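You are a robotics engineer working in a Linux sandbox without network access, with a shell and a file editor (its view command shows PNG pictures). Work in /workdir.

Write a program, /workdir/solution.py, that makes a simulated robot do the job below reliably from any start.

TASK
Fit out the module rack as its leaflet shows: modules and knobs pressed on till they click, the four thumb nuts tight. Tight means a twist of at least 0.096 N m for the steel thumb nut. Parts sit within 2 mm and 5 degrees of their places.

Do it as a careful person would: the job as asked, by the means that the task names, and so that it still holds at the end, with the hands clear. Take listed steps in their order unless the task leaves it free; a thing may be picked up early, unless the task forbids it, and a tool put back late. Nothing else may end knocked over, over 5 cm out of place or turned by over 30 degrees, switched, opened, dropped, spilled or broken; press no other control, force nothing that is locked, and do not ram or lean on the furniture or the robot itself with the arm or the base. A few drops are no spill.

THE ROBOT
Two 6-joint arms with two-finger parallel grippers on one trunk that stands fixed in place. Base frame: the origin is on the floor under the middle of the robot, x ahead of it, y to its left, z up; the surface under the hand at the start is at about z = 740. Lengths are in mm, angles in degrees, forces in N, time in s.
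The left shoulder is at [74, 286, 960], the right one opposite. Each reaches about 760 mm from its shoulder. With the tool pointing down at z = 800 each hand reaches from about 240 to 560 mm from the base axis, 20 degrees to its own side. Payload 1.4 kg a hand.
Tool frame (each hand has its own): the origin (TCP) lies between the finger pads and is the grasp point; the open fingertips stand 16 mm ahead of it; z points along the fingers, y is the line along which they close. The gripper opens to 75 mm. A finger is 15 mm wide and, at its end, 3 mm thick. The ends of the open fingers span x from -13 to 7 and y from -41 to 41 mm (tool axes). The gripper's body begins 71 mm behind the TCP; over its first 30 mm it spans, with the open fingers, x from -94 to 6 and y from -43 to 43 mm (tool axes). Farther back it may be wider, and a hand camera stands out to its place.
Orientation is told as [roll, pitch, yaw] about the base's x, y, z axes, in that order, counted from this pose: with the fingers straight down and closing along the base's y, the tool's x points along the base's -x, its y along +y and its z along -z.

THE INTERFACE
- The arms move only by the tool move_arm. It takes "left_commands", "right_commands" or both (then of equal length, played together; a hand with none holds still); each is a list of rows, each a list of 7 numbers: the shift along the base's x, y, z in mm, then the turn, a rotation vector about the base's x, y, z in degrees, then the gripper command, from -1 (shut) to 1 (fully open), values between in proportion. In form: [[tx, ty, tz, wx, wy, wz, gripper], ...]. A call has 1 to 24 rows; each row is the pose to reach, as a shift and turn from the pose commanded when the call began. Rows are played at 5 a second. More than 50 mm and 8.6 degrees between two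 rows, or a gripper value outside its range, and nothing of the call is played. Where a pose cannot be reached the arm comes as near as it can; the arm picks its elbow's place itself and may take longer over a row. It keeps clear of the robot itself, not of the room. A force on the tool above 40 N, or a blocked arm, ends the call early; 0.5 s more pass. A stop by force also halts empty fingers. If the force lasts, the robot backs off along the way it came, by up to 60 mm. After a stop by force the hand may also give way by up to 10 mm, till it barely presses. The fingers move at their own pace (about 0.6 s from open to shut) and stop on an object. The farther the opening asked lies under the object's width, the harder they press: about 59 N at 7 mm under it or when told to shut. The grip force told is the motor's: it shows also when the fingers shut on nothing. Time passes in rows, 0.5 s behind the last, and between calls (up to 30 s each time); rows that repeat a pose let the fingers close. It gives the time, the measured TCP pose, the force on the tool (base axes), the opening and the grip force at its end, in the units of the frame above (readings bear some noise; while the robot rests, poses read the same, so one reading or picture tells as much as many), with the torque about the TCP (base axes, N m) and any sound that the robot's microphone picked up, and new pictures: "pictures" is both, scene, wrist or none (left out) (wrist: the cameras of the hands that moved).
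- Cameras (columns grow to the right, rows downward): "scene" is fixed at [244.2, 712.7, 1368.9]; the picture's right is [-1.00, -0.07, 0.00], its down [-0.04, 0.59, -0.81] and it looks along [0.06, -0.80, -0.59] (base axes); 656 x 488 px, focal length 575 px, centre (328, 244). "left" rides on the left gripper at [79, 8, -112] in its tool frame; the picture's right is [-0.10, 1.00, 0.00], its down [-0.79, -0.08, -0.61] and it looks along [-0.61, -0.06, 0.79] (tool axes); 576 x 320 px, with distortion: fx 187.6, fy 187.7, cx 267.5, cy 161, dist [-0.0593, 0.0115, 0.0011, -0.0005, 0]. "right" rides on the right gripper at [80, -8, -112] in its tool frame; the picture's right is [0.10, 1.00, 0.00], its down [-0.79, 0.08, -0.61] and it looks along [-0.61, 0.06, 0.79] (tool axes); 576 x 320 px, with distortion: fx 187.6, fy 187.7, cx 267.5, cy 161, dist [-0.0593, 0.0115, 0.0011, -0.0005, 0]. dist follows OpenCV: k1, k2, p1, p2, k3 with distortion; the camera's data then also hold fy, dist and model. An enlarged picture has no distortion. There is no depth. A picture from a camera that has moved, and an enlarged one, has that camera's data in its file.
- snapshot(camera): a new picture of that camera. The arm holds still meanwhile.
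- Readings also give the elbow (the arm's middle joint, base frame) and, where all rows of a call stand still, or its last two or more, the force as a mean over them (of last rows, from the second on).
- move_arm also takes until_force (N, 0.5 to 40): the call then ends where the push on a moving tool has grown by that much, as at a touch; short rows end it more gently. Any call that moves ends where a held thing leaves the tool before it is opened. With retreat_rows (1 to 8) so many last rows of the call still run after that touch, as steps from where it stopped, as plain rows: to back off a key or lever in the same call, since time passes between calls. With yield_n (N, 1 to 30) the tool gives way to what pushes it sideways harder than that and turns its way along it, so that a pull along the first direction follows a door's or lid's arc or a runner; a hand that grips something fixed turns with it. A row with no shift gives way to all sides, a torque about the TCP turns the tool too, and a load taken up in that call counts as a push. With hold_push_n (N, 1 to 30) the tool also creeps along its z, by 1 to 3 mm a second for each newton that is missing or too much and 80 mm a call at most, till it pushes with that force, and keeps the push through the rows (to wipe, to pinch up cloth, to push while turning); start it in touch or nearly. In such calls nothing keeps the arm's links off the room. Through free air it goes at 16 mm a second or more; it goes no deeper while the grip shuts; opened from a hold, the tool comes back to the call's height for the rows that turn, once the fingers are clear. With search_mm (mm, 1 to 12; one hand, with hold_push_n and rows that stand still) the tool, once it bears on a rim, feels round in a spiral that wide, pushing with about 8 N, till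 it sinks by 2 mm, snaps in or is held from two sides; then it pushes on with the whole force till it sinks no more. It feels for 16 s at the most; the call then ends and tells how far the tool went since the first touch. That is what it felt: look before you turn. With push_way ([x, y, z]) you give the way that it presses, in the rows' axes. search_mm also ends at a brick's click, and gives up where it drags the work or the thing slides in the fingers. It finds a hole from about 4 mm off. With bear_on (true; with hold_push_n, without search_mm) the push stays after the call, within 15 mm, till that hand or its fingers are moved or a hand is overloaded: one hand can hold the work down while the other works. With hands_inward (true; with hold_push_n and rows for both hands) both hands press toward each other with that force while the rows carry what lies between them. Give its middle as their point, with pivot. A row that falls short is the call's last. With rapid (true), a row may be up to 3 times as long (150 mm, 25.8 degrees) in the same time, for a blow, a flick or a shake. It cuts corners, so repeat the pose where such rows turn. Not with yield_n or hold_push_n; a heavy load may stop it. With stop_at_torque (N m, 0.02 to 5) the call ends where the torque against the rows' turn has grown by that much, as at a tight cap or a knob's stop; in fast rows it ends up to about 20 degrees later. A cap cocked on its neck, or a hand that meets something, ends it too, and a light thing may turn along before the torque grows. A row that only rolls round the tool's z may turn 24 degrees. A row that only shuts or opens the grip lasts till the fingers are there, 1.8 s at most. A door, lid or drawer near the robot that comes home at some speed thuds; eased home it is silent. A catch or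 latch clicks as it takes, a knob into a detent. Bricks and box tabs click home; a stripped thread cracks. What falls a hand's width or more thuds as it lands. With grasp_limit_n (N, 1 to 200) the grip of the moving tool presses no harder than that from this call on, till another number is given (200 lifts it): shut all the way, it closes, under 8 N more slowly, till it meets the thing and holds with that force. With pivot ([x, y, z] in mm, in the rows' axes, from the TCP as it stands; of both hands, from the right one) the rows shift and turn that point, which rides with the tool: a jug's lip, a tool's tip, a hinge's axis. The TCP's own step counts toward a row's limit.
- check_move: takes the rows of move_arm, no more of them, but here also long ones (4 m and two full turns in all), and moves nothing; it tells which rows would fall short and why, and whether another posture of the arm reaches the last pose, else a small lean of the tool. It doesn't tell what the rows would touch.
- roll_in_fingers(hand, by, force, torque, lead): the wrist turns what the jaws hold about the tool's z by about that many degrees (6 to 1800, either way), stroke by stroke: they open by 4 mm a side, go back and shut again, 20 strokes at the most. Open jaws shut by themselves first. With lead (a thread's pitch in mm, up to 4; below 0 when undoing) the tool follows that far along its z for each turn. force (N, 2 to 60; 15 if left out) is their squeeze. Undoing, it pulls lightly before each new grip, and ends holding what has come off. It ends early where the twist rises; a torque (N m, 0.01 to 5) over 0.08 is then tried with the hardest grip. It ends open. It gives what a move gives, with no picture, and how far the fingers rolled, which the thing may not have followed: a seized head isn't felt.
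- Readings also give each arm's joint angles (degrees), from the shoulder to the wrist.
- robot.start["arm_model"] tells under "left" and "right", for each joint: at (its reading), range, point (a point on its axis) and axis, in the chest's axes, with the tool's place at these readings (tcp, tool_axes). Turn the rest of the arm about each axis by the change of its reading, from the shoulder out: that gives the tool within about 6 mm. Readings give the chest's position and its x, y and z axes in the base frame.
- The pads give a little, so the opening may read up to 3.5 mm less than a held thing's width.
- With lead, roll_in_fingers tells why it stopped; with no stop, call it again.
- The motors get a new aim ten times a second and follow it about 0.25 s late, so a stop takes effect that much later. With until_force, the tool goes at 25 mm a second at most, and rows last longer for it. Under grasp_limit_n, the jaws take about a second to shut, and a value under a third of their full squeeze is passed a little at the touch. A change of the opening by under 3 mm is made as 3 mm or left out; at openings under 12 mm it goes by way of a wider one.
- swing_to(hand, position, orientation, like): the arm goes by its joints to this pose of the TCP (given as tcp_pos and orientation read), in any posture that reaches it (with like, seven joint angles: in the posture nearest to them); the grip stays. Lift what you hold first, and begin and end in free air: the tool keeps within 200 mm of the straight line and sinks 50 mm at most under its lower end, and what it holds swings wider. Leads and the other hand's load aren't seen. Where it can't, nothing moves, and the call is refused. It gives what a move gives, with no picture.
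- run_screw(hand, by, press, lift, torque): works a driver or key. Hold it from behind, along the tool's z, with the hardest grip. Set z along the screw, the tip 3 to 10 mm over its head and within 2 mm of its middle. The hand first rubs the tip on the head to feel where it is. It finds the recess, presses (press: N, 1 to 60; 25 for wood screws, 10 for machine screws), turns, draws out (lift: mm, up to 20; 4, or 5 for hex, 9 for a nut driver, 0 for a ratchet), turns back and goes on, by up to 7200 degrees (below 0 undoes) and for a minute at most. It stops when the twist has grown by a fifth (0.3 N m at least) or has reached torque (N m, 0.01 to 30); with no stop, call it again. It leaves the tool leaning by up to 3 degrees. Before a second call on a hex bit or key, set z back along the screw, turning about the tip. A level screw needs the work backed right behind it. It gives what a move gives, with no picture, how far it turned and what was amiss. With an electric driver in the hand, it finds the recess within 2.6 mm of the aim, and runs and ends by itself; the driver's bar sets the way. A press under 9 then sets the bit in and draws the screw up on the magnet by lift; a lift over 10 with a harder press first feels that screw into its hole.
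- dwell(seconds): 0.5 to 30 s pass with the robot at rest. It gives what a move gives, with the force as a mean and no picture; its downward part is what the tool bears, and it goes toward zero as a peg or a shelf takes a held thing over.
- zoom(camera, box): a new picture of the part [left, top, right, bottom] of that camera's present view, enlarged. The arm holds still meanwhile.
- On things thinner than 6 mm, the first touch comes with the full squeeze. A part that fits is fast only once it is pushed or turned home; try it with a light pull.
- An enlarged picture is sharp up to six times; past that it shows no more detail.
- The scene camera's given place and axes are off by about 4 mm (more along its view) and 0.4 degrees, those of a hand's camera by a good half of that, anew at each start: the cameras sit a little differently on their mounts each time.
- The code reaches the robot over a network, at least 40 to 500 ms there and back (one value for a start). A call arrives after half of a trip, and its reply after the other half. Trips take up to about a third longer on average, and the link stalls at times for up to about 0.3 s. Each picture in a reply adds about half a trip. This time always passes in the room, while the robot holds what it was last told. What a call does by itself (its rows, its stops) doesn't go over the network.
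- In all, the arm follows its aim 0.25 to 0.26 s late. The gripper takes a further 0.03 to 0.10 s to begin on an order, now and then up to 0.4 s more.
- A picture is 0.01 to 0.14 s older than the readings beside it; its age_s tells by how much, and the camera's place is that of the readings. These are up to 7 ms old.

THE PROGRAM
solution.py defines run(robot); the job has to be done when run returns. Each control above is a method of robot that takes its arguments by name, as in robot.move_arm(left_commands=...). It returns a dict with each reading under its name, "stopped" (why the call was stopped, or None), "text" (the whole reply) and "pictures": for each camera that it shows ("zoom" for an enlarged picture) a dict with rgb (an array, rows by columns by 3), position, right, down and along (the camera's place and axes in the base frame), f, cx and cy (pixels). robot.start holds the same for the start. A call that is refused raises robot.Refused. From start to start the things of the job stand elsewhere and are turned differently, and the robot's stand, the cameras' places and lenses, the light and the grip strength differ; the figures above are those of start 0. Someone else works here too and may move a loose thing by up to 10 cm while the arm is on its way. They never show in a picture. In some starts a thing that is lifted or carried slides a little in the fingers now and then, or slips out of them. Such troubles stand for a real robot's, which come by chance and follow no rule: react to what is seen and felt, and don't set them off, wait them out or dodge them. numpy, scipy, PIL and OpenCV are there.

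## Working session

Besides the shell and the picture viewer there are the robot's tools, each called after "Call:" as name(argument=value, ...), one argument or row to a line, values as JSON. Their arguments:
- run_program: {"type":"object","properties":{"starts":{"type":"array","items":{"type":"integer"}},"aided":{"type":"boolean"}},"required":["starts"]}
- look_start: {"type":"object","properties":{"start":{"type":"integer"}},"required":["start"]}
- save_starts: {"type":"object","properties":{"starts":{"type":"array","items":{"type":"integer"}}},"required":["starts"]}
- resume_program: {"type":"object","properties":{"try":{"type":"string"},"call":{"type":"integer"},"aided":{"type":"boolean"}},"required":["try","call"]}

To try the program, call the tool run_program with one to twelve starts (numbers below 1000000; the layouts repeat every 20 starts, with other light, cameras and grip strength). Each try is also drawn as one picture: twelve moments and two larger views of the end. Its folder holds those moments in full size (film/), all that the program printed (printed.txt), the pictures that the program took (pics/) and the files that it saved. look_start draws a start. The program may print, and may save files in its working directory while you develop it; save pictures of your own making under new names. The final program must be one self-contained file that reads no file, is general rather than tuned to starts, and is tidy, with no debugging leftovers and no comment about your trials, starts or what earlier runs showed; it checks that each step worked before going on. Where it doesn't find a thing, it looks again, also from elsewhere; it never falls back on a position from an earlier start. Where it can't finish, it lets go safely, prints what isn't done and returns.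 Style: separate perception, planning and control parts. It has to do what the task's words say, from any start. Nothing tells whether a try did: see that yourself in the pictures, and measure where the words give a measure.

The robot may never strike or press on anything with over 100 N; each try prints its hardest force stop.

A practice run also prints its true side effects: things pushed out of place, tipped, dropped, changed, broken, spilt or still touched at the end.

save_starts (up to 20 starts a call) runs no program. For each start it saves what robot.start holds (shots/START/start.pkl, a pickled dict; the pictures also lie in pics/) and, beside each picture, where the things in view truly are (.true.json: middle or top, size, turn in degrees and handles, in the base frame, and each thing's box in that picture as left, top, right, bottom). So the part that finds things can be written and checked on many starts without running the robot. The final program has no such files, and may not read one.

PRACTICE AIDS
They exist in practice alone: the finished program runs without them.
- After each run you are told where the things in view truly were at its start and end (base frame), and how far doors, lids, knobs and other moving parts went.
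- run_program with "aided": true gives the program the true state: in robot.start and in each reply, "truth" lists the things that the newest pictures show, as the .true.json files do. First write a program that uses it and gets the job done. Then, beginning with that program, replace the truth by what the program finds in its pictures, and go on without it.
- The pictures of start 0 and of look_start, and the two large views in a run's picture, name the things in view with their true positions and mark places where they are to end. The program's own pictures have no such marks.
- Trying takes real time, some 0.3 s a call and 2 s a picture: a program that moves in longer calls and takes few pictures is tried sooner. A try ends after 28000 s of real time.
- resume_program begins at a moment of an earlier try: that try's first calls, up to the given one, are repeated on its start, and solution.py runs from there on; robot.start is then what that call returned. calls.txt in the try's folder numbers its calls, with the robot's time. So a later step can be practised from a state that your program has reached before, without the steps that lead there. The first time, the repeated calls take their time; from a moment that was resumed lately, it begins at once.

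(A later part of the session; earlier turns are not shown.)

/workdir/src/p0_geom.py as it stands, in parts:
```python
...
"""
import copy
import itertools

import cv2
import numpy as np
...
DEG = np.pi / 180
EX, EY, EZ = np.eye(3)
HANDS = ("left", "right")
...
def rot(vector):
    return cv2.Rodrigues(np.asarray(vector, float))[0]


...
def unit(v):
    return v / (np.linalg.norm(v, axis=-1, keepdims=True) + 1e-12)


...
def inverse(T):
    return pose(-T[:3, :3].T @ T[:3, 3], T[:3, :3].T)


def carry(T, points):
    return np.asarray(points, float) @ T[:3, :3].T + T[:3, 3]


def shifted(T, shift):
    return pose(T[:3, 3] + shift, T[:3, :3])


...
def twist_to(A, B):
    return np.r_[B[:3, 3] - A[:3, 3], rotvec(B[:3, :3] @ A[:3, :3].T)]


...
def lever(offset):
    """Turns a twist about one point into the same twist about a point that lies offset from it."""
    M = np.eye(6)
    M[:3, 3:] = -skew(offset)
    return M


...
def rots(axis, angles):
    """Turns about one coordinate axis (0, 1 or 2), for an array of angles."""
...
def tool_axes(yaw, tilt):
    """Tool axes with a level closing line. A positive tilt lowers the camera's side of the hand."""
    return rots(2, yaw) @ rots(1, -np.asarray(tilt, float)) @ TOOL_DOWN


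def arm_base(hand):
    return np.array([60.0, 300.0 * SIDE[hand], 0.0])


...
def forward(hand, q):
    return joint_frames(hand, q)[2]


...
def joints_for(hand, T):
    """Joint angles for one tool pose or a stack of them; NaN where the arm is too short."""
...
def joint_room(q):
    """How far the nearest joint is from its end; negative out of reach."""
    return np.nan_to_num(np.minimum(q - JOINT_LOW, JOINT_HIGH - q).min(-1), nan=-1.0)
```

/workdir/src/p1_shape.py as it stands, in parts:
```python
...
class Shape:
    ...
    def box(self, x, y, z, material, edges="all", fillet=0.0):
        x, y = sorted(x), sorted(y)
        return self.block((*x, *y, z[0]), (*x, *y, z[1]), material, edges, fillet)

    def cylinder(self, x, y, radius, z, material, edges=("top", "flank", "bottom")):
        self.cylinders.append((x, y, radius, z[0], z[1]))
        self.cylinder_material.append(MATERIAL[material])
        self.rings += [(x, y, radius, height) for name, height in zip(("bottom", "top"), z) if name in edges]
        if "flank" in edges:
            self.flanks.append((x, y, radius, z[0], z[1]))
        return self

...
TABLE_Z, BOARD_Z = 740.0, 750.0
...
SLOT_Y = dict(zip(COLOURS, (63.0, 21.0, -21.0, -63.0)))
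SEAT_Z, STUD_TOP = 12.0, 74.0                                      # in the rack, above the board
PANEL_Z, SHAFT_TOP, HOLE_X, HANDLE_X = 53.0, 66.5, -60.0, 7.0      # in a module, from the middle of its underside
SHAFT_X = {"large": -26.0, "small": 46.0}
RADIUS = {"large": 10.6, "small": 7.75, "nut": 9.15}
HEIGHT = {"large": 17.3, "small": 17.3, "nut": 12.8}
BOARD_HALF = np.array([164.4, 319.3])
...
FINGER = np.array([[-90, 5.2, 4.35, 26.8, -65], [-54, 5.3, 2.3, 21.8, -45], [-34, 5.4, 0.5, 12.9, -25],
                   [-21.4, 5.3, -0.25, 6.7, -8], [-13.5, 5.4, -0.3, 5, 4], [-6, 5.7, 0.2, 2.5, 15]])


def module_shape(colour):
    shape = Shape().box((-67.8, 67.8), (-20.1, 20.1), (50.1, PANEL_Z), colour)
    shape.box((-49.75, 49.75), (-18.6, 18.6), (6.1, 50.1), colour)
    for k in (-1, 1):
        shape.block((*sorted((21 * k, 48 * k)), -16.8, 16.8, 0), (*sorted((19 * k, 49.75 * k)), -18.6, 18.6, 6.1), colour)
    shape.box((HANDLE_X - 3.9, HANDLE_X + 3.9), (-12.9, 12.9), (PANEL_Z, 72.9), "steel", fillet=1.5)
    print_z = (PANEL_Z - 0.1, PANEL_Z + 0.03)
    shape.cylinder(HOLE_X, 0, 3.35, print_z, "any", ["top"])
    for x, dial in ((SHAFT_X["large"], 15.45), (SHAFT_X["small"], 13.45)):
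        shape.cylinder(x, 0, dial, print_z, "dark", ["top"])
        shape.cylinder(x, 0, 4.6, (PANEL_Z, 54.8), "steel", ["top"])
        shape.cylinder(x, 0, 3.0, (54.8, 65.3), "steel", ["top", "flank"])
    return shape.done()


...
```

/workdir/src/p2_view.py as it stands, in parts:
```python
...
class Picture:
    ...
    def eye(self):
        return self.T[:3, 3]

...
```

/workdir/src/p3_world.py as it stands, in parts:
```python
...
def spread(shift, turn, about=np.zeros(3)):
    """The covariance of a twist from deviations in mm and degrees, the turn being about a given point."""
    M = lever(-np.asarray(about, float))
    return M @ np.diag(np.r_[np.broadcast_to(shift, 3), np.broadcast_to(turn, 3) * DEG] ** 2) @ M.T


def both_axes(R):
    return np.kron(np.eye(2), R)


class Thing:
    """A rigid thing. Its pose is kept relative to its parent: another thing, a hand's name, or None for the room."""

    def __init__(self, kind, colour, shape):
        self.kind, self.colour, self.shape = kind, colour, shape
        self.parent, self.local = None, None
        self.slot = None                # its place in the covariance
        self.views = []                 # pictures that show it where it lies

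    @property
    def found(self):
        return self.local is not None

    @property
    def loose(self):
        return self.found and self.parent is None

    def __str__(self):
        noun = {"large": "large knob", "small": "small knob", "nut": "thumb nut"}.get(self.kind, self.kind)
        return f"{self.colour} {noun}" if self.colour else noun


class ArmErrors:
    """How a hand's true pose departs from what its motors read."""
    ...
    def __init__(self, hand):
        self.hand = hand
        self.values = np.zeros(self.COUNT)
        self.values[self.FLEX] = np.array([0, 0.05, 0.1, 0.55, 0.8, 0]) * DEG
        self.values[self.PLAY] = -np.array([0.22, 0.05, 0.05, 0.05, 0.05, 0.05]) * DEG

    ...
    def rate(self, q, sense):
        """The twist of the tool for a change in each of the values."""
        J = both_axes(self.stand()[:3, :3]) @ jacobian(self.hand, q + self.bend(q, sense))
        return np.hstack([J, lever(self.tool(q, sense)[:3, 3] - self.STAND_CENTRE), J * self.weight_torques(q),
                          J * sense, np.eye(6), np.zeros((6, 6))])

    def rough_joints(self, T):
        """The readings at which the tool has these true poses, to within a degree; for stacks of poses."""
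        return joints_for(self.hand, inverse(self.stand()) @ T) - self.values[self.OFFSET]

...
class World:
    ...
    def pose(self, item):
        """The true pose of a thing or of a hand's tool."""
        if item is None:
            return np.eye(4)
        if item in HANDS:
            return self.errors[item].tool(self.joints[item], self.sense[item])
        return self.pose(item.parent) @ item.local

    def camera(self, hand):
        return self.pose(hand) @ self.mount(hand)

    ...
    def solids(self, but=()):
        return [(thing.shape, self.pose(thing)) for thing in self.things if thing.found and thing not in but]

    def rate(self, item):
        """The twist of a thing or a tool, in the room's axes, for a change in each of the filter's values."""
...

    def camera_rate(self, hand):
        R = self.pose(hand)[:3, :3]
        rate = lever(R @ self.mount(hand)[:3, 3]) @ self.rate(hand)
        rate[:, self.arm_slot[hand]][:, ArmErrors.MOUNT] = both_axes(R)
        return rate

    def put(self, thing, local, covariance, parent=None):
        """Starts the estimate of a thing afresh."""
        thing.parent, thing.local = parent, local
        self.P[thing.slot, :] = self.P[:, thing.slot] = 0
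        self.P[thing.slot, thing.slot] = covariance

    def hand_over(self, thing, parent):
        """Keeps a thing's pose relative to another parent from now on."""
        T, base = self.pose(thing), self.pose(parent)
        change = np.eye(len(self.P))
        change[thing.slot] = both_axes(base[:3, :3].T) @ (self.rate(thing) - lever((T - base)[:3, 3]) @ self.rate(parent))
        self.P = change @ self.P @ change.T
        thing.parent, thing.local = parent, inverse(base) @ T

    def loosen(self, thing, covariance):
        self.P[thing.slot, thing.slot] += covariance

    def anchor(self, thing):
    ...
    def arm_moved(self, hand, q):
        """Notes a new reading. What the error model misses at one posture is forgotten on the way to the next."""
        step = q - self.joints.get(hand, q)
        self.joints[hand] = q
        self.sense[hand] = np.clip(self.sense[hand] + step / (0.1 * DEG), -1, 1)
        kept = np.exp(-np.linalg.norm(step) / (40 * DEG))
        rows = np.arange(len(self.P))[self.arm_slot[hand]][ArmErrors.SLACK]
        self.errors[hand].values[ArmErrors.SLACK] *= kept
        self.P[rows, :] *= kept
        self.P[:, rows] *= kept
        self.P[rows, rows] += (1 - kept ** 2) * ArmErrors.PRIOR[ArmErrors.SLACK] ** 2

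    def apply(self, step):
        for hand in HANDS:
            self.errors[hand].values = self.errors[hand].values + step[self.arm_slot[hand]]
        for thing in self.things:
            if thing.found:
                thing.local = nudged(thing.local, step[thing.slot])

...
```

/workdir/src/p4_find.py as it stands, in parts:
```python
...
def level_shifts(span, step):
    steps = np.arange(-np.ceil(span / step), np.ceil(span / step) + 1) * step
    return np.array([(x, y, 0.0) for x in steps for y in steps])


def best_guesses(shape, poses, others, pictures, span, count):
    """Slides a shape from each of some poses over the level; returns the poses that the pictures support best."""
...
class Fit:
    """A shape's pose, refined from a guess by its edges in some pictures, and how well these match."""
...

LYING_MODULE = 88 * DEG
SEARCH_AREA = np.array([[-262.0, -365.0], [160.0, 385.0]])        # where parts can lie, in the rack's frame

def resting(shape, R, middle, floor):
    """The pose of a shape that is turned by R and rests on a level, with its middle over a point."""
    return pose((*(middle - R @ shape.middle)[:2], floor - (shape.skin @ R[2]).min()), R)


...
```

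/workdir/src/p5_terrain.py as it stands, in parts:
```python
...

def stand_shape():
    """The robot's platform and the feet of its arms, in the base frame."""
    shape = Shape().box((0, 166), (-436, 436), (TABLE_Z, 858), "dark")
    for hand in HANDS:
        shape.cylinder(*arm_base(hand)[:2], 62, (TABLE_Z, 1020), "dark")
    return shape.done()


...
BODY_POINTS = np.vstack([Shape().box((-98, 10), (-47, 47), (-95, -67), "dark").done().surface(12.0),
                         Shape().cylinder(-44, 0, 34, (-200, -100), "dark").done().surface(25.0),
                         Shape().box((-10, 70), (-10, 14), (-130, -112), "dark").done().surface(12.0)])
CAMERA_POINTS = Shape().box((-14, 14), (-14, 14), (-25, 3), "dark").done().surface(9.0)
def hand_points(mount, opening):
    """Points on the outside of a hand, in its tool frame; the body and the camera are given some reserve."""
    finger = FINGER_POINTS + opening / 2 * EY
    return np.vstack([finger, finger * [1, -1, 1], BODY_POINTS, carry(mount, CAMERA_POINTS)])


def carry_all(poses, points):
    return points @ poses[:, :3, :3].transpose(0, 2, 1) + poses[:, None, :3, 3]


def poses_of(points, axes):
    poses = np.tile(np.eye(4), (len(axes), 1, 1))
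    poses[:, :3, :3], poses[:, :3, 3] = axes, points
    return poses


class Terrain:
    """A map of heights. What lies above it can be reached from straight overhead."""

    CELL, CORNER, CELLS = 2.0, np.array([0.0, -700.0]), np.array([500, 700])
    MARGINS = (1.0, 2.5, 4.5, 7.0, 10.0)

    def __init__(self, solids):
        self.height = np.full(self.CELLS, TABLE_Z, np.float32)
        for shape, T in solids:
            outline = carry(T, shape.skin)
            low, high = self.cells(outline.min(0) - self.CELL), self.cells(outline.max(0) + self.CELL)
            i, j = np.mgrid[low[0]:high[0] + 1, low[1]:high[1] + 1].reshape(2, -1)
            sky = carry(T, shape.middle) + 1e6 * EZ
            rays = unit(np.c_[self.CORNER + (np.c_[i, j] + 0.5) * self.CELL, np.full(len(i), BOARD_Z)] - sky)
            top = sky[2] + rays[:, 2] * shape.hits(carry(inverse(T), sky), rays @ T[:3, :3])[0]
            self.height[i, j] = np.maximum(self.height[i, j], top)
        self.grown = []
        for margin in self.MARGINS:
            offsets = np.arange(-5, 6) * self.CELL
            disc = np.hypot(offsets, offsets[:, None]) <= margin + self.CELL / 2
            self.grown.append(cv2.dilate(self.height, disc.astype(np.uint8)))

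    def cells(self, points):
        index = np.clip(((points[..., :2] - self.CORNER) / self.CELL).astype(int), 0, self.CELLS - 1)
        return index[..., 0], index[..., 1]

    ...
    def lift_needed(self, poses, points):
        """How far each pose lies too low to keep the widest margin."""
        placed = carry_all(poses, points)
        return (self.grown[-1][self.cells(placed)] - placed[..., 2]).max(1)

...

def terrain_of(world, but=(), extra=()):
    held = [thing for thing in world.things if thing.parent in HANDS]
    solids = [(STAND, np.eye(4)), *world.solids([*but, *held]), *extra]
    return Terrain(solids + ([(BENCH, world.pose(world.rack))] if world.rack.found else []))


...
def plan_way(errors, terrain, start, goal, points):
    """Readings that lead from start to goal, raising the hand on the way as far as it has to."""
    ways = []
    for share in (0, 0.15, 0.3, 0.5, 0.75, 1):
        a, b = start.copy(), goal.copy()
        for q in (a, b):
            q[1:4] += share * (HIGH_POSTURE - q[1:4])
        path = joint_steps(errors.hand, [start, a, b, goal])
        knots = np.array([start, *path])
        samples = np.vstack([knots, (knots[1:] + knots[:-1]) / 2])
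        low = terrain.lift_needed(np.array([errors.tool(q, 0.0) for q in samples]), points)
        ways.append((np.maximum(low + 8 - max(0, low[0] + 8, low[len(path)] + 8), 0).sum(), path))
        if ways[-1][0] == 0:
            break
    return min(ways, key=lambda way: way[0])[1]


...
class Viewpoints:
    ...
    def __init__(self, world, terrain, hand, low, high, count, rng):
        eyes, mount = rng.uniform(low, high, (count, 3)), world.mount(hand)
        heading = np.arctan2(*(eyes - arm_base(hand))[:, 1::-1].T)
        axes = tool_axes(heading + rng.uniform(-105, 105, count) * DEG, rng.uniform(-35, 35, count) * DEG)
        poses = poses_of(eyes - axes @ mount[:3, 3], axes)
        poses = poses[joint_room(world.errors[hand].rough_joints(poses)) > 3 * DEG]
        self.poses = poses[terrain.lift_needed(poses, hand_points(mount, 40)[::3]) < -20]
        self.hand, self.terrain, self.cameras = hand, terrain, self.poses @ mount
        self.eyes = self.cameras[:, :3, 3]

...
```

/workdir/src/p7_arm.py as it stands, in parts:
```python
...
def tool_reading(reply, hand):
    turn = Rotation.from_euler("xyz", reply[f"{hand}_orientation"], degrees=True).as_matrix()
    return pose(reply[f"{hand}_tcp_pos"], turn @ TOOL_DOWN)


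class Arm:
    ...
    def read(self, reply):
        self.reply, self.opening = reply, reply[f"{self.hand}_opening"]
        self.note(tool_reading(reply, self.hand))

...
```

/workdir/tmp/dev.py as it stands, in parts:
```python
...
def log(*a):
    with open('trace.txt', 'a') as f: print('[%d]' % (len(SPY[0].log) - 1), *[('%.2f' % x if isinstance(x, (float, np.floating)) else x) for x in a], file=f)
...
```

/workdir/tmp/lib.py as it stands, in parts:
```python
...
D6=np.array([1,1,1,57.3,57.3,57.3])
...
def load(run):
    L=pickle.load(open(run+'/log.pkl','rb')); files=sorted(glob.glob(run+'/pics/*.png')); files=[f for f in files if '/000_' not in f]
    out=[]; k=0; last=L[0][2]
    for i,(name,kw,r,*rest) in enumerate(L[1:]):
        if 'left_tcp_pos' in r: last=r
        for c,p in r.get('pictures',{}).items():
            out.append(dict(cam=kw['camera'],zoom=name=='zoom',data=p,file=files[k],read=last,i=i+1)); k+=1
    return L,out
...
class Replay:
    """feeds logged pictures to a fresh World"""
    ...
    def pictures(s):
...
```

View /workdir/tmp/m.png

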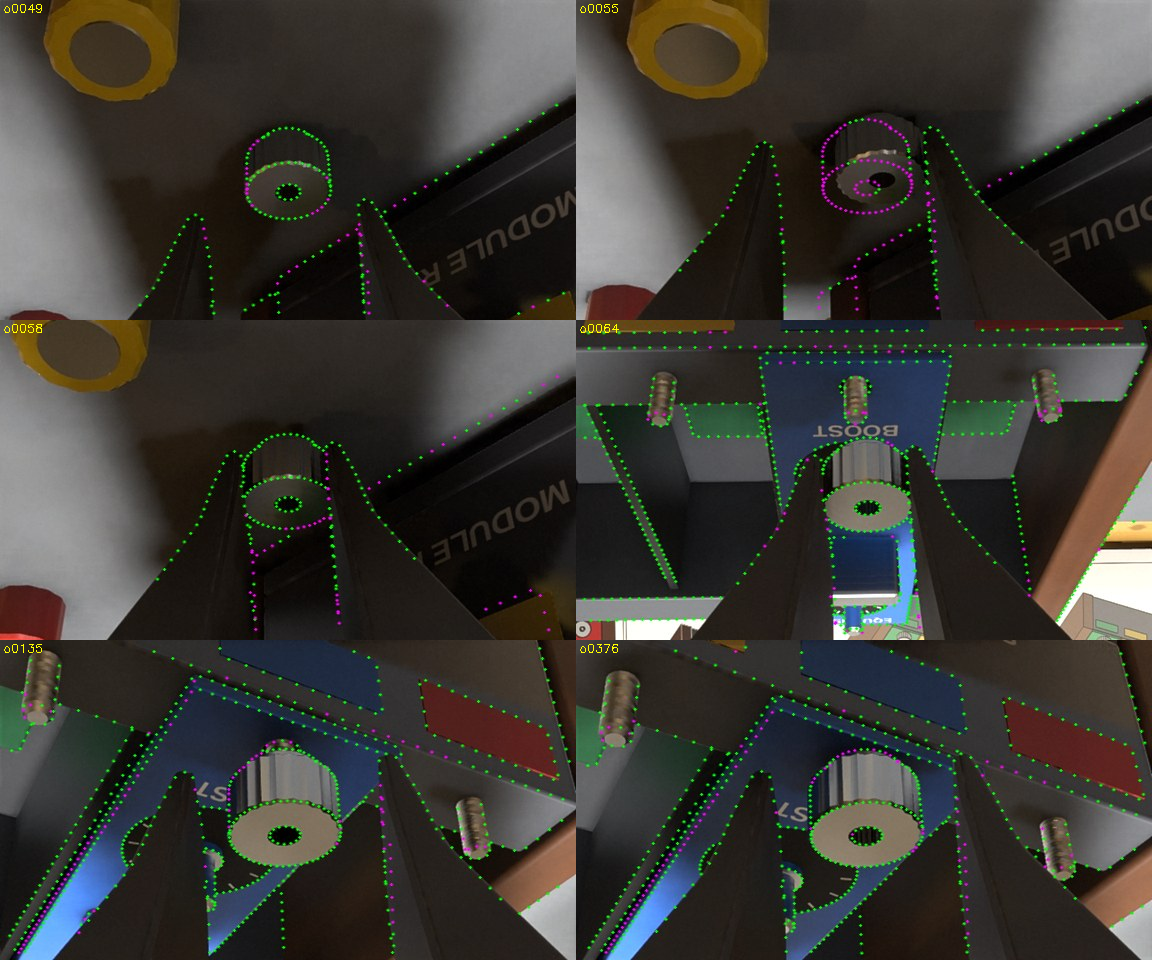

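```bash
cd /workdir && export OPENBLAS_NUM_THREADS=1 && sed -n '/^\[25\]/,/^\[41\] REL/p' runs/019_start1/trace.txt | cut -c1-140; python3 - <<'E'
exec(open('/workdir/tmp/lib.py').read())
L=pickle.load(open('runs/019_start1/log.pkl','rb'))
for i in range(30,41):
    n,kw,r,_=L[i]
    if n=='move_arm': print(i,len(kw['left_commands']),np.array(kw['left_commands'][-1][:3]),r['left_tcp_pos'],r['left_orientation'],r['left_contact_force'],r['left_opening'],r.get('heard'),r['stopped'])
print([ (i,l[2].get('heard')) for i,l in enumerate(L) if l[2].get('heard')]); print(L[383-3][2]['text'])
E
```

```text
[25]   see l f354 cam [ 0.1  0.4 -0.1  0.1  0.1  0. ] r0.85 b0.66 bm0.79
[25] inhand [ 0.3 -0.  -0.2 -0.1  0.1 -0.5]
[27]   see l f354 cam [-0.6 -0.4  0.  -0.1  0.1 -0.3] r0.68 b0.66 bm0.26
[28] go [7.] [ 0.8  6.6 -1.8  1.   0.2  0. ]
[29]   see l f354 cam [ 0.2  1.1 -0.4  0.   0.   0.1] r0.66 b0.72 bm0.24
[30] go [0.8] [-0.2 -0.4 -0.2 -0.3  0.1  0.5]
[31]   see l f354 cam [ 0.4  0.5 -0.3  0.1 -0.1  0.1] r0.68 b0.72 bm0.26
[32] go [2.6] [-1.2 -0.1  2.2  0.3 -0.2 -0.3]
[33] go [0.9] [-0.6 -0.6 -0.2 -0.1  0.3  0.2]
[34] go [1.7] [-0.4  0.5 -1.6  0.1  0.1 -0.1]
[35] go [3.4] [-0.3  0.1  3.3 -0.  -0.1  0.1]
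[38] REL [ 0.3  0.5  4.9  0.2  0.  -0.2] F[-5.2  3.  -0.7] M[-0.2 -0.3  0.1] op 25.2 
[39] hold F[-3.2  1.3  0.3] M[0.  0.1 0. ] op 40.3 
[40] go [5.3] [ 4.7  0.2  2.  -0.6 -1.   0.1]
[41]   see l f350 cam [ 0.2 -0.4  0.2  0.1  0.  -0. ] r0.64 b0.71 bm0.78
[41] REL [ 0.2 -0.   0.8 -0.   0.  -0.1]
30 3 [ -6.47 -16.9   -7.73] [467.7, 40.4, 892.4] [-2.9, -21.0, 1.7] [0.6, 1.4, -0.3] 25.2 None None
32 4 [  0.99   2.77 -11.63] [466.1, 40.2, 882.9] [-2.3, -21.3, 0.5] [0.9, 0.6, 0.4] 25.2 None None
33 5 [  3.42   3.52 -18.27] [467.8, 41.6, 864.5] [-2.8, -20.7, 1.6] [-0.1, -0.5, -0.1] 25.2 None None
34 5 [ -1.92  -2.01 -15.82] [466.6, 40.9, 847.0] [-2.5, -21.0, 0.8] [-0.9, 0.9, 0.5] 25.2 None None
35 3 [ 0.88 -0.1  -6.43] [466.7, 40.5, 843.9] [-2.6, -21.2, 1.1] [1.9, -0.7, 2.8] 25.2 None None
36 4 [-21.37  14.78 -37.33] [467.5, 42.4, 839.8] [-2.2, -20.9, 0.9] [-4.7, 2.4, 10.0] 25.2 None None
37 4 [-18.37  11.85 -23.13] [467.5, 43.2, 837.7] [-2.1, -20.9, 0.8] [-2.0, 0.1, 17.0] 25.2 snap None
38 4 [ 42.49 -27.39  59.83] [469.1, 42.2, 840.9] [-2.5, -21.2, 1.0] [-5.2, 3.0, -0.7] 25.2 None None
39 3 [0. 0. 0.] [470.9, 40.3, 841.3] [-2.8, -21.7, 1.1] [-3.2, 1.3, 0.3] 40.3 None None
40 6 [ 5.08  0.97 64.53] [476.1, 41.9, 893.4] [-3.4, -22.6, 1.5] [-0.8, 0.0, -3.5] 40.3 None None
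[(37, 'snap')]
clock: 839.0
left_tcp_pos: [400.4, 45.5, 836.2]
left_orientation: [0.2, -22.1, -113.6]
left_contact_force: [-5.8, 2.5, -0.3]
left_moment: [0.0, 0.06, 0.26]
left_opening: 17.8
left_grip_force: 24.4
left_joint angles: [33.9, 37.0, 0.0, 87.7, 50.9, 68.3, -78.8]
left_elbow: [208.1, 200.1, 1170.9]
right_tcp_pos: [207.7, -357.0, 1055.5]
right_orientation: [-0.5, -15.8, -19.8]
right_contact_force: [0.2, -1.4, -0.1]
right_moment: [-0.01, 0.02, 0.01]
right_opening: 75.1
right_grip_force: 0.1
right_joint angles: [-20.6, -26.0, 0.0, 106.0, 84.1, 90.3, -0.8]
right_elbow: [-30.0, -266.2, 1197.0]
left joints allow a turn about the tool's z of: [30.0, -210.0]
chest position: [-0.0, -0.0, 960.1]
chest axes: [[1.0, 0.0, 0.0], [0.0, 1.0, 0.0], [0.0, 0.0, 1.0]]
```

```bash
cd /workdir && export OPENBLAS_NUM_THREADS=1
cat > tmp/t5.py <<'E'
exec(open('/workdir/tmp/lib.py').read())
run=sys.argv[1]; R=Replay(run); world=R.world; sh=world.modules['blue'].shape
G=pose((HANDLE_X,0,72),tool_axes(0,22*DEG)); L0=inverse(G)
for e,h,op,p in R.pictures():
    if op<26 and op>24 and e['i']>20 and e['i']<36:
        p.T=world.pose(h)@world.mounts[h]
        T=world.pose(h); best=None; t=time.time()
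        for dz in (-3,0,3,6,9):
          for dx in(-3,0,3):
            f=Fit(sh,T@shifted(L0,(dx,0,dz)),spread(5,5),[],[p])
            if best is None or f.score>best.score: best=f
        c=pose((HANDLE_X,0,63))
        print(e['i'],op,round(best.score,2),twist_to(L0@c,inverse(T)@best.T@c)*D6,round(time.time()-t,1))
E
python3 tmp/t5.py runs/019_start1; python3 tmp/t5.py runs/018_start1
```

```text
25 25.5 0.74 [-1.72  1.97  5.15 -0.21  0.32 -0.87] 0.2
27 25.2 0.75 [ 0.65  1.97 10.11 -0.49 -1.71 -0.66] 0.2
29 25.2 0.75 [ 0.62  1.99 10.18 -0.45 -1.77 -0.69] 0.2
31 25.2 0.75 [ 0.66  1.99 10.11 -0.46 -1.66 -0.65] 0.2
25 25.5 0.74 [-1.93  2.06  4.76 -1.08  0.05 -0.26] 0.2
27 25.5 0.75 [-1.82  1.96  4.6  -1.18  0.15 -0.16] 0.2
29 25.5 0.76 [-1.73  1.96  4.47 -1.08  0.26 -0.14] 0.2
31 25.5 0.74 [-1.93  2.05  4.35 -0.96  0.01 -0.27] 0.2
```

```bash
cd /workdir && export OPENBLAS_NUM_THREADS=1 && cat > tmp/pk2.py <<'E'
exec(open('/workdir/tmp/lib.py').read())
L=pickle.load(open('runs/017_start1/log.pkl','rb')); rec=pickle.load(open('runs/017_start1/rec.pkl','rb'))
for kind,last in(('knob',159),('nut',225)):
  R=[r for r in rec if r[0]==kind]; idx=[last-2*k for k in range(len(R))][::-1]
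  sunk=np.array([r[3][2]<-2.1 for r in R])
  for b,scale in((0,.1),(.22,.1),(.22,.22),(.11,.11),(.33,.33),(.22,.5)):
    s=0; q0=None; P={}
    for i,(n,kw,r,_) in enumerate(L):
        if 'left_tcp_pos' not in r: continue
        q=joints_for('left',tool_reading(r,'left'))
        if q0 is not None: s=np.clip(s+(q[0]-q0[0])/DEG/scale,-1,1)
        q0=q; P[i]=carry(forward('left',q-np.r_[b*s*DEG,0,0,0,0,0]),[0,0,18])
    X=np.array([P[i] for i in idx])[:,:2]; c=X[sunk].mean(0); rad=unit(c-[60,300]); Y=(X-c)@np.array([rad,[-rad[1],rad[0]]]).T
    d=np.linalg.norm(Y,axis=1)
    print(kind,b,scale,'sunk sd',Y[sunk].std(0),'nearest fails',np.sort(d[~sunk])[:8])
E
python3 tmp/pk2.py
```

```text
knob 0 0.1 sunk sd [0.19 1.17] nearest fails [0.91 0.92 0.93 0.99 1.25 1.29 1.31 1.47]
knob 0.22 0.1 sunk sd [0.19 0.85] nearest fails [0.58 0.59 0.62 0.69 0.7  0.83 0.9  0.97]
knob 0.22 0.22 sunk sd [0.19 0.59] nearest fails [0.47 0.53 0.56 0.67 0.74 0.83 0.85 1.02]
knob 0.11 0.11 sunk sd [0.19 0.6 ] nearest fails [0.51 0.87 0.88 1.06 1.17 1.19 1.57 1.64]
knob 0.33 0.33 sunk sd [0.19 0.7 ] nearest fails [0.34 0.6  0.67 0.78 0.92 1.12 1.34 1.41]
knob 0.22 0.5 sunk sd [0.19 0.71] nearest fails [0.69 0.73 0.77 0.87 0.9  0.96 1.19 1.23]
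nut 0 0.1 sunk sd [0.12 0.93] nearest fails [0.76 1.25 1.48 1.67 2.   2.04 2.25 2.37]
nut 0.22 0.1 sunk sd [0.12 0.46] nearest fails [0.92 1.38 1.46 1.92 2.05 2.27 2.47 2.49]
nut 0.22 0.22 sunk sd [0.12 0.58] nearest fails [0.76 1.34 1.6  1.75 2.17 2.18 2.34 2.45]
nut 0.11 0.11 sunk sd [0.12 0.45] nearest fails [0.92 1.18 1.2  1.65 1.67 1.83 2.25 2.4 ]
nut 0.33 0.33 sunk sd [0.12 1.02] nearest fails [1.06 1.64 1.86 2.06 2.19 2.38 2.57 2.81]
nut 0.22 0.5 sunk sd [0.12 0.48] nearest fails [0.93 1.11 1.34 1.37 1.6  1.83 1.9  2.23]
```

```bash
cd /workdir && cp -r src src_old2 && python3 - <<'E'
import re
def sub(f,a,b,n=1):
    s=open(f).read(); assert a in s,(f,a); open(f,'w').write(s.replace(a,b,n))
sub('src/p0_geom.py','import copy\nimport itertools\n','import copy\nimport itertools\nfrom collections import namedtuple\n')
sub('src/p0_geom.py','''def shifted(T, shift):
    return pose(T[:3, 3] + shift, T[:3, :3])
''','''def carry_all(poses, points):
    return points @ poses[:, :3, :3].transpose(0, 2, 1) + poses[:, None, :3, 3]


def poses_of(points, axes):
    poses = np.tile(np.eye(4), (len(axes), 1, 1))
    poses[:, :3, :3], poses[:, :3, 3] = axes, points
    return poses


def shifted(T, shift):
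    """A pose, or a stack of them, moved without turning."""
    T = T.copy()
    T[..., :3, 3] += shift
    return T
''')
sub('src/p5_terrain.py','''def carry_all(poses, points):
    return points @ poses[:, :3, :3].transpose(0, 2, 1) + poses[:, None, :3, 3]


def poses_of(points, axes):
    poses = np.tile(np.eye(4), (len(axes), 1, 1))
    poses[:, :3, :3], poses[:, :3, 3] = axes, points
    return poses


''','')
sub('src/p1_shape.py','SEAT_Z, STUD_TOP = 12.0, 74.0  ','SEAT_Z, STUD_TOP = 12.7, 74.0  ')
sub('src/p1_shape.py','''SHAFT_X = {"large": -26.0, "small": 46.0}
''','''KNOB_Z, SHAFT_X = 54.8, {"large": -26.0, "small": 46.0}
''')
sub('src/p1_shape.py','''(PANEL_Z, 54.8), "steel", ["top"])
        shape.cylinder(x, 0, 3.0, (54.8, 65.3)''','''(PANEL_Z, KNOB_Z), "steel", ["top"])
        shape.cylinder(x, 0, 3.0, (KNOB_Z, 65.3)''')
f='src/p3_world.py'
sub(f,'''        self.views = []                 # pictures that show it where it lies
''','''        self.sure = False               # whether it has been looked at closely where it lies
        self.fitted = False
        self.misses = []                # tool axes with which it could not be picked up
''')
sub(f,'''    @property
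    def loose(self):
        return self.found and self.parent is None

''','''    @property
    def loose(self):
        return self.found and self.parent is None

    @property
    def round(self):
        return self.kind in RADIUS

''')
sub(f,'-np.array([0.22, 0.05, 0.05, 0.05, 0.05, 0.05]) * DEG','-np.array([0.18, 0.05, 0.05, 0.05, 0.05, 0.05]) * DEG')
sub(f,'''    def camera(self, hand):''','''    def middle(self, thing):
        return carry(self.pose(thing), thing.shape.middle)

    def held(self, hand):
        return next((thing for thing in self.parts if thing.parent == hand), None)

    def camera(self, hand):''')
sub(f,'''    def camera_rate(self, hand):''','''    def relative_rate(self, thing, base):
        return self.rate(thing) - lever((self.pose(thing) - self.pose(base))[:3, 3]) @ self.rate(base)

    def camera_rate(self, hand):''')
sub(f,'''both_axes(base[:3, :3].T) @ (self.rate(thing) - lever((T - base)[:3, 3]) @ self.rate(parent))''','''both_axes(base[:3, :3].T) @ self.relative_rate(thing, parent)''')
sub(f,'''    def loosen(self, thing, covariance):
        self.P[thing.slot, thing.slot] += covariance
''','''    def forget(self, thing):
        self.put(thing, None, 0.0)
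        thing.sure = thing.fitted = False

    def loosen(self, thing, shift, turn):
        """Allows for a move of a thing, of so many mm and degrees along and about the room's axes."""
        T, axes = self.pose(thing), both_axes(self.pose(thing.parent)[:3, :3])
        self.P[thing.slot, thing.slot] += axes.T @ spread(shift, turn, T[:3, :3] @ thing.shape.middle) @ axes

    def felt(self, thing, base, gap):
        """Takes in that a thing touched another when it was thought to be gap above it."""
        row = self.relative_rate(thing, base)[2]
        gain = self.P @ row / (row @ self.P @ row + 0.35 ** 2)
        self.apply(-gain * gap)
        self.P -= np.outer(gain, row @ self.P)
''')
sub(f,'''        self.sense[hand] = np.clip(self.sense[hand] + step / (0.1 * DEG), -1, 1)
''','''        play = np.maximum(-self.errors[hand].values[ArmErrors.PLAY], 0.05 * DEG)
        self.sense[hand] = np.clip(self.sense[hand] + step / play, -1, 1)
''')
f='src/p4_find.py'
sub(f,'''LYING_MODULE = 88 * DEG
''','''def find_held(world, thing, picture):
    """The best fit of a thing that may have slid down or swung between the fingers."""
    tool, T, others = world.pose(thing.parent), world.pose(thing), world.solids([thing])
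    pads = carry(tool, GRIP_POINT)
    poses = [pose(pads - slide * EZ, rot(swing * DEG * tool[:3, 1])) @ shifted(T, -pads)
             for slide in (0, 2, 4, 6, 9, 12) for swing in (0, -5, 5, -12, 12, -22, 22)]
    fits = [Fit(thing.shape, guess, spread((1, 1, 2), 2, guess[:3, :3] @ thing.shape.middle), others, [picture])
            for guess in best_guesses(thing.shape, poses, others, [picture], 1, 6)]
    return max(fits, key=lambda fit: fit.score - 0.2 * np.linalg.norm(twist_to(T, fit.T)[3:]), default=None)


LYING_MODULE = 88 * DEG
''')
sub('src/p1_shape.py','''[-21.4, 5.3, -0.25, 6.7, -8], [-13.5, 5.4, -0.3, 5, 4], [-6, 5.7, 0.2, 2.5, 15]])
''','''[-21.4, 5.3, -0.25, 6.7, -8], [-13.5, 5.4, -0.3, 5, 4], [-6, 5.7, 0.2, 2.5, 15]])
FINGERTIP_Z, FINGERTIP_HALF, GRIP_POINT = 16.0, 6.2, np.array([-1.0, 0.0, 11.0])       # in the tool frame
''')
f='src/p5_terrain.py'
sub(f,'''    def __init__(self, solids):
        self.height = np.full(self.CELLS, TABLE_Z, np.float32)''','''    def __init__(self, solids):
        self.height = np.full(self.CELLS, TABLE_Z, np.float32)''')
sub(f,'''        """How far each pose lies too low to keep the widest margin."""
        placed = carry_all(poses, points)
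        return (self.grown[-1][self.cells(placed)] - placed[..., 2]).max(1)''','''        """How far each pose lies too low for travel, which passes over any loose thing, known or not."""
        placed = carry_all(poses, points)
        return (np.maximum(self.grown[-1][self.cells(placed)], BOARD_Z + 70) + 15 - placed[..., 2]).max(1)''')
sub(f,'''def terrain_of(world, but=(), extra=()):''','''def terrain_of(world, but=(), extra=()):''')
sub(f,'''        low = terrain.lift_needed(np.array([errors.tool(q, 0.0) for q in samples]), points)
        ways.append((np.maximum(low + 8 - max(0, low[0] + 8, low[len(path)] + 8), 0).sum(), path))
''','''        tools = np.array([errors.tool(q, 0.0) for q in samples])
        low, ends = terrain.lift_needed(tools, points), [0, len(path)]
        away = np.linalg.norm(tools[:, None, :2, 3] - tools[ends, :2, 3], axis=2)
        ways.append((np.maximum(low - np.maximum(low[ends] + 2 - 0.4 * away, 0).max(1), 0).sum(), path))
''')
sub(f,'''hand_points(mount, 40)[::3]) < -20]''','''hand_points(mount, 40)[::3]) < 0]''')
E
cat > src/p6_plan.py <<'E'


# ======================================================================================================
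# Planning: grasps and transfers
# ======================================================================================================

# Where a part belongs: on which thing, its pose there, and how far above that pose the two first meet.
Seat = namedtuple("Seat", "base local entry")
# A way to pinch a thing, in its frame: the line of closing is y of axes; the fingertips stay short of the faces.
Pinch = namedtuple("Pinch", "centre axes width cost faces")
# held is the thing's pose in the tool frame; centre is the point of the thing that lies between the pads.
Grasp = namedtuple("Grasp", "cost hand tool held centre width opening")
# A grasp, and the pose to which it brings the thing: its seat if final, else a place on the board.
Move = namedtuple("Move", "cost grasp target final")

STEEPEST = np.cos(56 * DEG)         # the fingers never point farther from straight down
ROOM_COST = np.array([np.inf, 6.0, 3.0, 1.2, 0.3, 0.0])         # for no room, and for each margin of the terrain
RELEASE = {True: 9.0, False: 18.0}                              # how far the fingers open at a seat, and elsewhere


def seat_of(world, thing, colour):
    if thing.kind == "module":
        return Seat(world.rack, pose((0, SLOT_Y[colour], SEAT_Z)), 52.0)
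    if thing.kind == "nut":
        return Seat(world.rack, pose((HOLE_X, SLOT_Y[colour], SEAT_Z + PANEL_Z)), STUD_TOP - SEAT_Z - PANEL_Z)
    return Seat(world.modules[colour], pose((SHAFT_X[thing.kind], 0, KNOB_Z)), SHAFT_TOP - KNOB_Z)


def pinches(thing):
    if thing.kind == "module":
        handle = np.array([HANDLE_X, 0, PANEL_Z + 10])
        return [Pinch(handle, rots(2, k * np.pi / 2), (25.8, 7.8)[k % 2], 2.0 * (k % 2), [(-EZ, 8.7)]) for k in range(4)]
    radius, height = RADIUS[thing.kind], HEIGHT[thing.kind]
    z = 8.2 if thing.kind == "nut" else height / 2
    faces = [(-EZ, z), (EZ, height - z), (EX, radius), (-EX, radius)]
    return [Pinch(z * EZ, np.eye(3), 2 * radius, 0.0, faces),
            *(Pinch(height / 2 * EZ, rots(0, k * np.pi / 2), height, 3.0, []) for k in (-1, 1))]


def rests(thing):
    """The turns in which a thing can be set down: upright first, then on its side."""
    if thing.kind == "module":
        return rots(0, np.array([0, 1, -1]) * LYING_MODULE)
    return rots(1, np.array([0, 90, -90, 180]) * DEG)


def pinched_turns(thing, T, pinch):
    """How a thing may be turned once the pads have squared it up, and what each costs."""
    if not thing.round:
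        return T[None, :3, :3], np.zeros(1)
    across = unit(np.cross(EZ, T[:3, 2]) + 1e-3 * np.cross(T[:3, 2], EX))
    level = np.c_[np.cross(across, T[:3, 2]), across, T[:3, 2]]
    spins = np.arange(0, 360, 15) if pinch.faces else [0]
    spin, skewed = (a.ravel() for a in np.meshgrid(spins, [0, -12, 12, -24, 24]))
    return level @ rots(2, spin * DEG) @ rots(0, skewed * DEG), 1.5 * (skewed / 12) ** 2


def grasp_choices(thing, T, pinch, opening, floor):
    """Tool poses that pinch a thing which rests at T, the thing's poses in the tool, and their costs."""
    turns, costs = pinched_turns(thing, T, pinch)
    grips = pinch.axes @ tool_axes(0.0, np.arange(0, 360, 7.5) * DEG)
    axes = turns[:, None] @ grips
    i, j = np.nonzero((axes[..., 2, 2] < -STEEPEST) & (np.abs(axes[..., 2, 1]) < 0.53))
    axes, grips, centre = axes[i, j], grips[j], carry(T, pinch.centre)
    overshoot = np.full(len(axes), 11.0)           # how far the fingertips reach past the centre
    for normal, distance in [(-axes[:, 2], centre[2] - floor), *((n @ grips, d) for n, d in pinch.faces)]:
        free = distance - 1.2 - np.abs(normal[:, :2]) @ [FINGERTIP_HALF, opening / 2 + 2.5]
        overshoot = np.where(normal[:, 2] > STEEPEST, np.minimum(overshoot, free / np.maximum(normal[:, 2], 0.1)), overshoot)
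    pads = np.c_[np.full(len(axes), GRIP_POINT[0]), 0 * overshoot, FINGERTIP_Z - overshoot]
    tools = poses_of(centre - np.einsum("nij,nj->ni", axes, pads), axes)
    held = poses_of(pads - pinch.centre @ grips, grips.transpose(0, 2, 1))
    costs = pinch.cost + costs[i] + 16 * axes[:, 2, 1] ** 2 + 0.6 * np.maximum(4 - overshoot, 0)
    return tools, held, np.where(overshoot > 0, costs, np.inf)


def effort(world, hand, tools, lift):
    """What it costs an arm to come down on each of some tool poses: a stretched arm is a shaky one."""
    q, above = (world.errors[hand].rough_joints(shifted(tools, height * EZ)) for height in (0, lift))
    room = np.minimum(joint_room(q), joint_room(above)) / DEG
    cost = (np.maximum(12 - room, 0) / 6) ** 2 + (np.maximum(-q[..., 2] / DEG - 10, 0) / 25) ** 2
    return np.where(room > 2, cost, np.inf)


def crowding(world, terrain, hand, tools, opening):
    """What it costs a hand to come near other things, or near the robot's stand, at each of some tool poses."""
    mount = world.mount(hand)
    room = terrain.room(tools, hand_points(mount, opening))
    bulk = carry_all(tools, np.vstack([BODY_POINTS[::9], carry(mount, CAMERA_POINTS[::3])]))
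    from_stand = np.maximum(bulk[..., 0] - STAND_FRONT, bulk[..., 2] - STAND_TOP).min(1)
    return ROOM_COST[np.searchsorted((0, *Terrain.MARGINS), room)] + (np.maximum(32 - from_stand, 0) / 10) ** 2


def upright(T):
    return T[2, 2] > np.cos(8 * DEG)


class Planner:
    """Plans how one part gets to its seat, by way of places on the board where one grasp will not do."""

    MOVE_COST = 5.0

    def __init__(self, world, thing, seat, hand, rng, extra=()):
        self.world, self.thing, self.seat, self.hand, self.rng = world, thing, seat, hand, rng
        self.terrain = terrain_of(world, [thing], extra)
        self.aloft = pose((400, 0, 1000))
        self.own = None if thing.round else Terrain([(thing.shape, self.aloft)])
        self.places = {}

    def grasps(self, hand, T, rest, count=40):
        """The best grasps on the thing at T with which it could be set down turned by rest."""
        world, thing, found = self.world, self.thing, []
        floors = np.unique(world.floor(carry(T, thing.shape.middle) + level_shifts(20, 20)))
        for pinch, spare, floor in itertools.product(pinches(thing), (16, 9), floors):
            opening = pinch.width + spare
            tools, held, costs = grasp_choices(thing, T, pinch, opening, floor)
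            down = rest[2] @ held[:, :3, :3].transpose(0, 2, 1)
            costs = costs + effort(world, hand, tools, 26) + 1.5 * (spare < 10) + 0.7 * (hand != self.hand)
            for axes in thing.misses:
                costs += 5 * np.exp(2 * ((tools[:, :3, :3] * axes).sum((1, 2)) - 3))
            costs[(down[:, 2] > -STEEPEST) | (np.abs(down[:, 1]) > 0.1)] = np.inf
            order = np.argsort(costs)[:np.isfinite(costs).sum()]
            for chunk in np.split(order, range(120, len(order), 120)):
                if len(chunk) == 0 or (len(found) >= count and costs[chunk[0]] > found[count - 1].cost):
                    break
                total = costs[chunk] + crowding(world, self.terrain, hand, tools[chunk], opening)
                if self.own:
                    points = hand_points(world.mount(hand), opening)
                    total[self.own.room(self.aloft @ np.linalg.inv(held[chunk]), points) == 0] = np.inf
                found += [Grasp(cost, hand, tools[k], held[k], pinch.centre, pinch.width, opening)
                          for cost, k in zip(total, chunk) if np.isfinite(cost)]
                found.sort(key=lambda grasp: grasp.cost)
        return found[:count]

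    def pairings(self, grasps, targets, costs, final):
        """For each of some target poses the best move there with one of a hand's grasps; the cheapest come first."""
        if not grasps or len(targets) == 0:
            return []
        world, hand = self.world, grasps[0].hand
        tools = targets[:, None] @ np.linalg.inv([grasp.held for grasp in grasps])
        tilts = np.arcsin(-tools[..., 2, 0]) / DEG
        costs = (costs[:, None] + [grasp.cost for grasp in grasps] + ((tilts - 12) / (25 if final else 45)) ** 2
                 + effort(world, hand, tools, self.seat.entry + 14 if final else 26))
        if final and self.thing.kind == "nut":
            turned = targets[:, None] @ pose(R=rots(2, -75 * DEG)) @ np.linalg.inv(targets[:, None]) @ tools
            costs += np.minimum(effort(world, hand, turned, 0), 4)
        moves = []
        ranked = np.argsort(costs, axis=1)[:, :max(1, 300 // len(targets))]
        pairs = np.array([(t, g) for t, row in enumerate(ranked) for g in row if np.isfinite(costs[t, g])], int).reshape(-1, 2)
        widths = np.array([grasps[g].width for g in pairs[:, 1]])
        for width in np.unique(widths):
            t, g = pairs[widths == width].T
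            total = costs[t, g] + crowding(world, self.terrain, hand, tools[t, g], width + RELEASE[final])
            moves += [Move(cost, grasps[b], targets[a], final) for cost, a, b in zip(total, t, g) if np.isfinite(cost)]
        return sorted(moves, key=lambda move: move.cost)

    def to_seat(self, grasps):
        spins = np.arange(0, 360, 15) * DEG if self.thing.round else np.zeros(1)
        targets = self.world.pose(self.seat.base) @ self.seat.local @ poses_of(0.0, rots(2, spins))
        return self.pairings(grasps, targets, 0 * spins, True)

    def free_places(self, k):
        """Random poses on the board in which the thing may rest in its k-th way, and their costs."""
        if k not in self.places:
            world, shape = self.world, self.thing.shape
            T = resting(shape, rests(self.thing)[k], np.zeros(3), 0.0)
            half = np.ptp(carry(T, shape.skin), axis=0)[:2] / 2

            def footprint(spare):
                x, y = (np.linspace(-h - spare, h + spare, 2 + int((h + spare) / 5)) for h in half)
                return np.array([(a, b, 2.0) for a in x for b in y])

            spots = carry(world.pose(world.board), self.rng.uniform(-1, 1, (1500, 3)) * [*BOARD_HALF, 0])
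            frames = poses_of(spots, rots(2, self.rng.uniform(0, 2 * np.pi, len(spots))))
            frames = frames[(world.floor(carry_all(frames, footprint(8 if self.thing.round else -10))) == BOARD_Z).all(1)]
            frames = frames[self.terrain.room(frames, footprint(8)) >= Terrain.MARGINS[-1]][:300]
            costs = 1.5 * (self.terrain.room(frames, footprint(30)) < Terrain.MARGINS[-1])
            self.places[k] = frames @ T, costs + np.linalg.norm(frames[:, :2, 3] - world.pose(world.rack)[:2, 3], axis=1) / 300
        return self.places[k]

    def to_board(self, grasps, k, start):
        targets, costs = self.free_places(k)
        return self.pairings(grasps, targets, costs + np.linalg.norm(targets[:, :3, 3] - start, axis=1) / 200, False)

    def route(self, T, stops):
        """The first move of the best way from T to the seat with so many stops on the board; its cost is the whole way's."""
        turns, routes = rests(self.thing), []
        if stops == 0:
            for hand in HANDS if upright(T) else ():
                routes += self.to_seat(self.grasps(hand, T, turns[0]))[:1]
        for hand, k in itertools.product(HANDS, range(1 if stops == 1 else len(turns))) if stops else ():
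            moves = self.to_board(self.grasps(hand, T, turns[k], 24), k, T[:3, 3])
            ways = ((move, self.route(move.target, stops - 1)) for move in moves[:24:3])
            routes += itertools.islice((move._replace(cost=move.cost + self.MOVE_COST + onward.cost)
                                        for move, onward in ways if onward), 3 if stops == 1 else 1)
        return min(routes, key=lambda move: move.cost, default=None)

    def next_move(self, least_stops=0):
        best = None
        for stops in range(least_stops, 4):
            move = self.route(self.world.pose(self.thing), stops)
            if move and (best is None or move.cost < best.cost):
                best = move
            if best and (stops or best.cost < 2 * self.MOVE_COST):
                break
        return best

    def aside(self, grasps=None):
        """The best move to any free place, with one of the given grasps or of all."""
        T, moves = self.world.pose(self.thing), []
        for k, rest in enumerate(rests(self.thing)):
            for choice in [grasps] if grasps else [self.grasps(hand, T, rest) for hand in HANDS]:
                moves += [move._replace(cost=move.cost + 3 * (k > 0)) for move in self.to_board(choice, k, T[:3, 3])[:1]]
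        return min(moves, key=lambda move: move.cost, default=None)


def plan_strokes(world, nut):
    """The hand, and its tool poses round a nut in the sense of tightening, that give the longest easy stroke."""
    terrain, point, options = terrain_of(world, [nut]), carry(world.pose(nut), 9.5 * EZ), []
    for hand, tilt in itertools.product(HANDS, np.arange(8, 40, 7) * DEG):
        radial = np.arctan2(*(point - arm_base(hand))[1::-1])
        axes = tool_axes(radial + np.arange(105, -106, -15) * DEG, tilt)
        tools = poses_of(point - axes @ GRIP_POINT, axes)
        costs = effort(world, hand, tools, 22) + crowding(world, terrain, hand, tools, 2 * RADIUS["nut"] + 12)
        for first, last in itertools.combinations(range(len(tools)), 2):
            options.append((last - first - 1.5 * costs[first:last + 1].max(), hand, tools[first:last + 1]))
    worth, hand, tools = max(options, key=lambda option: option[0])
    return (hand, tools) if np.isfinite(worth) else None
E
python3 - <<'E'
def sub(f,a,b,n=1):
    s=open(f).read(); assert a in s,(f,a); open(f,'w').write(s.replace(a,b,n))
f='/workdir/src/p5_terrain.py'
sub(f,'def stand_shape():','STAND_FRONT, STAND_TOP = 166.0, 858.0\n\n\ndef stand_shape():')
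sub(f,'box((0, 166), (-436, 436), (TABLE_Z, 858), "dark")','box((0, STAND_FRONT), (-436, 436), (TABLE_Z, STAND_TOP), "dark")')
E
python3 - <<'E'
import json,glob
for s in (0,4,7,14):
    seen={}
    for f in glob.glob(f'/workdir/shots/{s}/pics/*.true.json'):
        for t in json.load(open(f))['things']: seen[(t['name'],tuple(t['centre']))]=t
    print(s,[(t['name'][:9],t['centre'],t['yaw'],t['tilt']) for t in seen.values() if t['tilt']>3 or 'board' in t['name']])
print(t)
E
```

```text
0 [('red modul', [383.0, -290.0, 770.0], -109.0, 88), ('green mod', [455.0, 242.0, 770.0], -28.0, 88), ('small gre', [170.0, 267.0, 748.0], 85.0, 90)]
4 [('small blu', [320.0, -240.0, 748.0], 91.0, 90), ('green mod', [518.0, 259.0, 770.0], 104.0, 88), ('large gre', [326.0, -129.0, 753.0], 72.0, 35)]
7 [('red modul', [492.0, -220.0, 770.0], 90.0, 88), ('blue modu', [554.0, 176.0, 770.0], -106.0, 88), ('large blu', [638.0, 50.0, 751.0], 95.0, 90), ('green mod', [438.0, 280.0, 770.0], -91.0, 88), ('large gre', [275.0, -46.0, 753.0], -93.0, 38)]
14 [('blue modu', [549.0, 234.0, 770.0], 78.0, 88), ('steel thu', [643.0, -72.0, 746.0], 41.0, 180), ('green mod', [503.0, 364.0, 770.0], -72.0, 88), ('grey proj', [451.0, 70.0, 745.0], -90.0, 0)]
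{'name': 'grey project board', 'centre': [451.0, 70.0, 745.0], 'size': [640.0, 330.0, 10.0], 'yaw': -90.0, 'tilt': 0, 'foot_top_z': [740.0, 750.0], 'box': [77, 51, 396, 195]}
```

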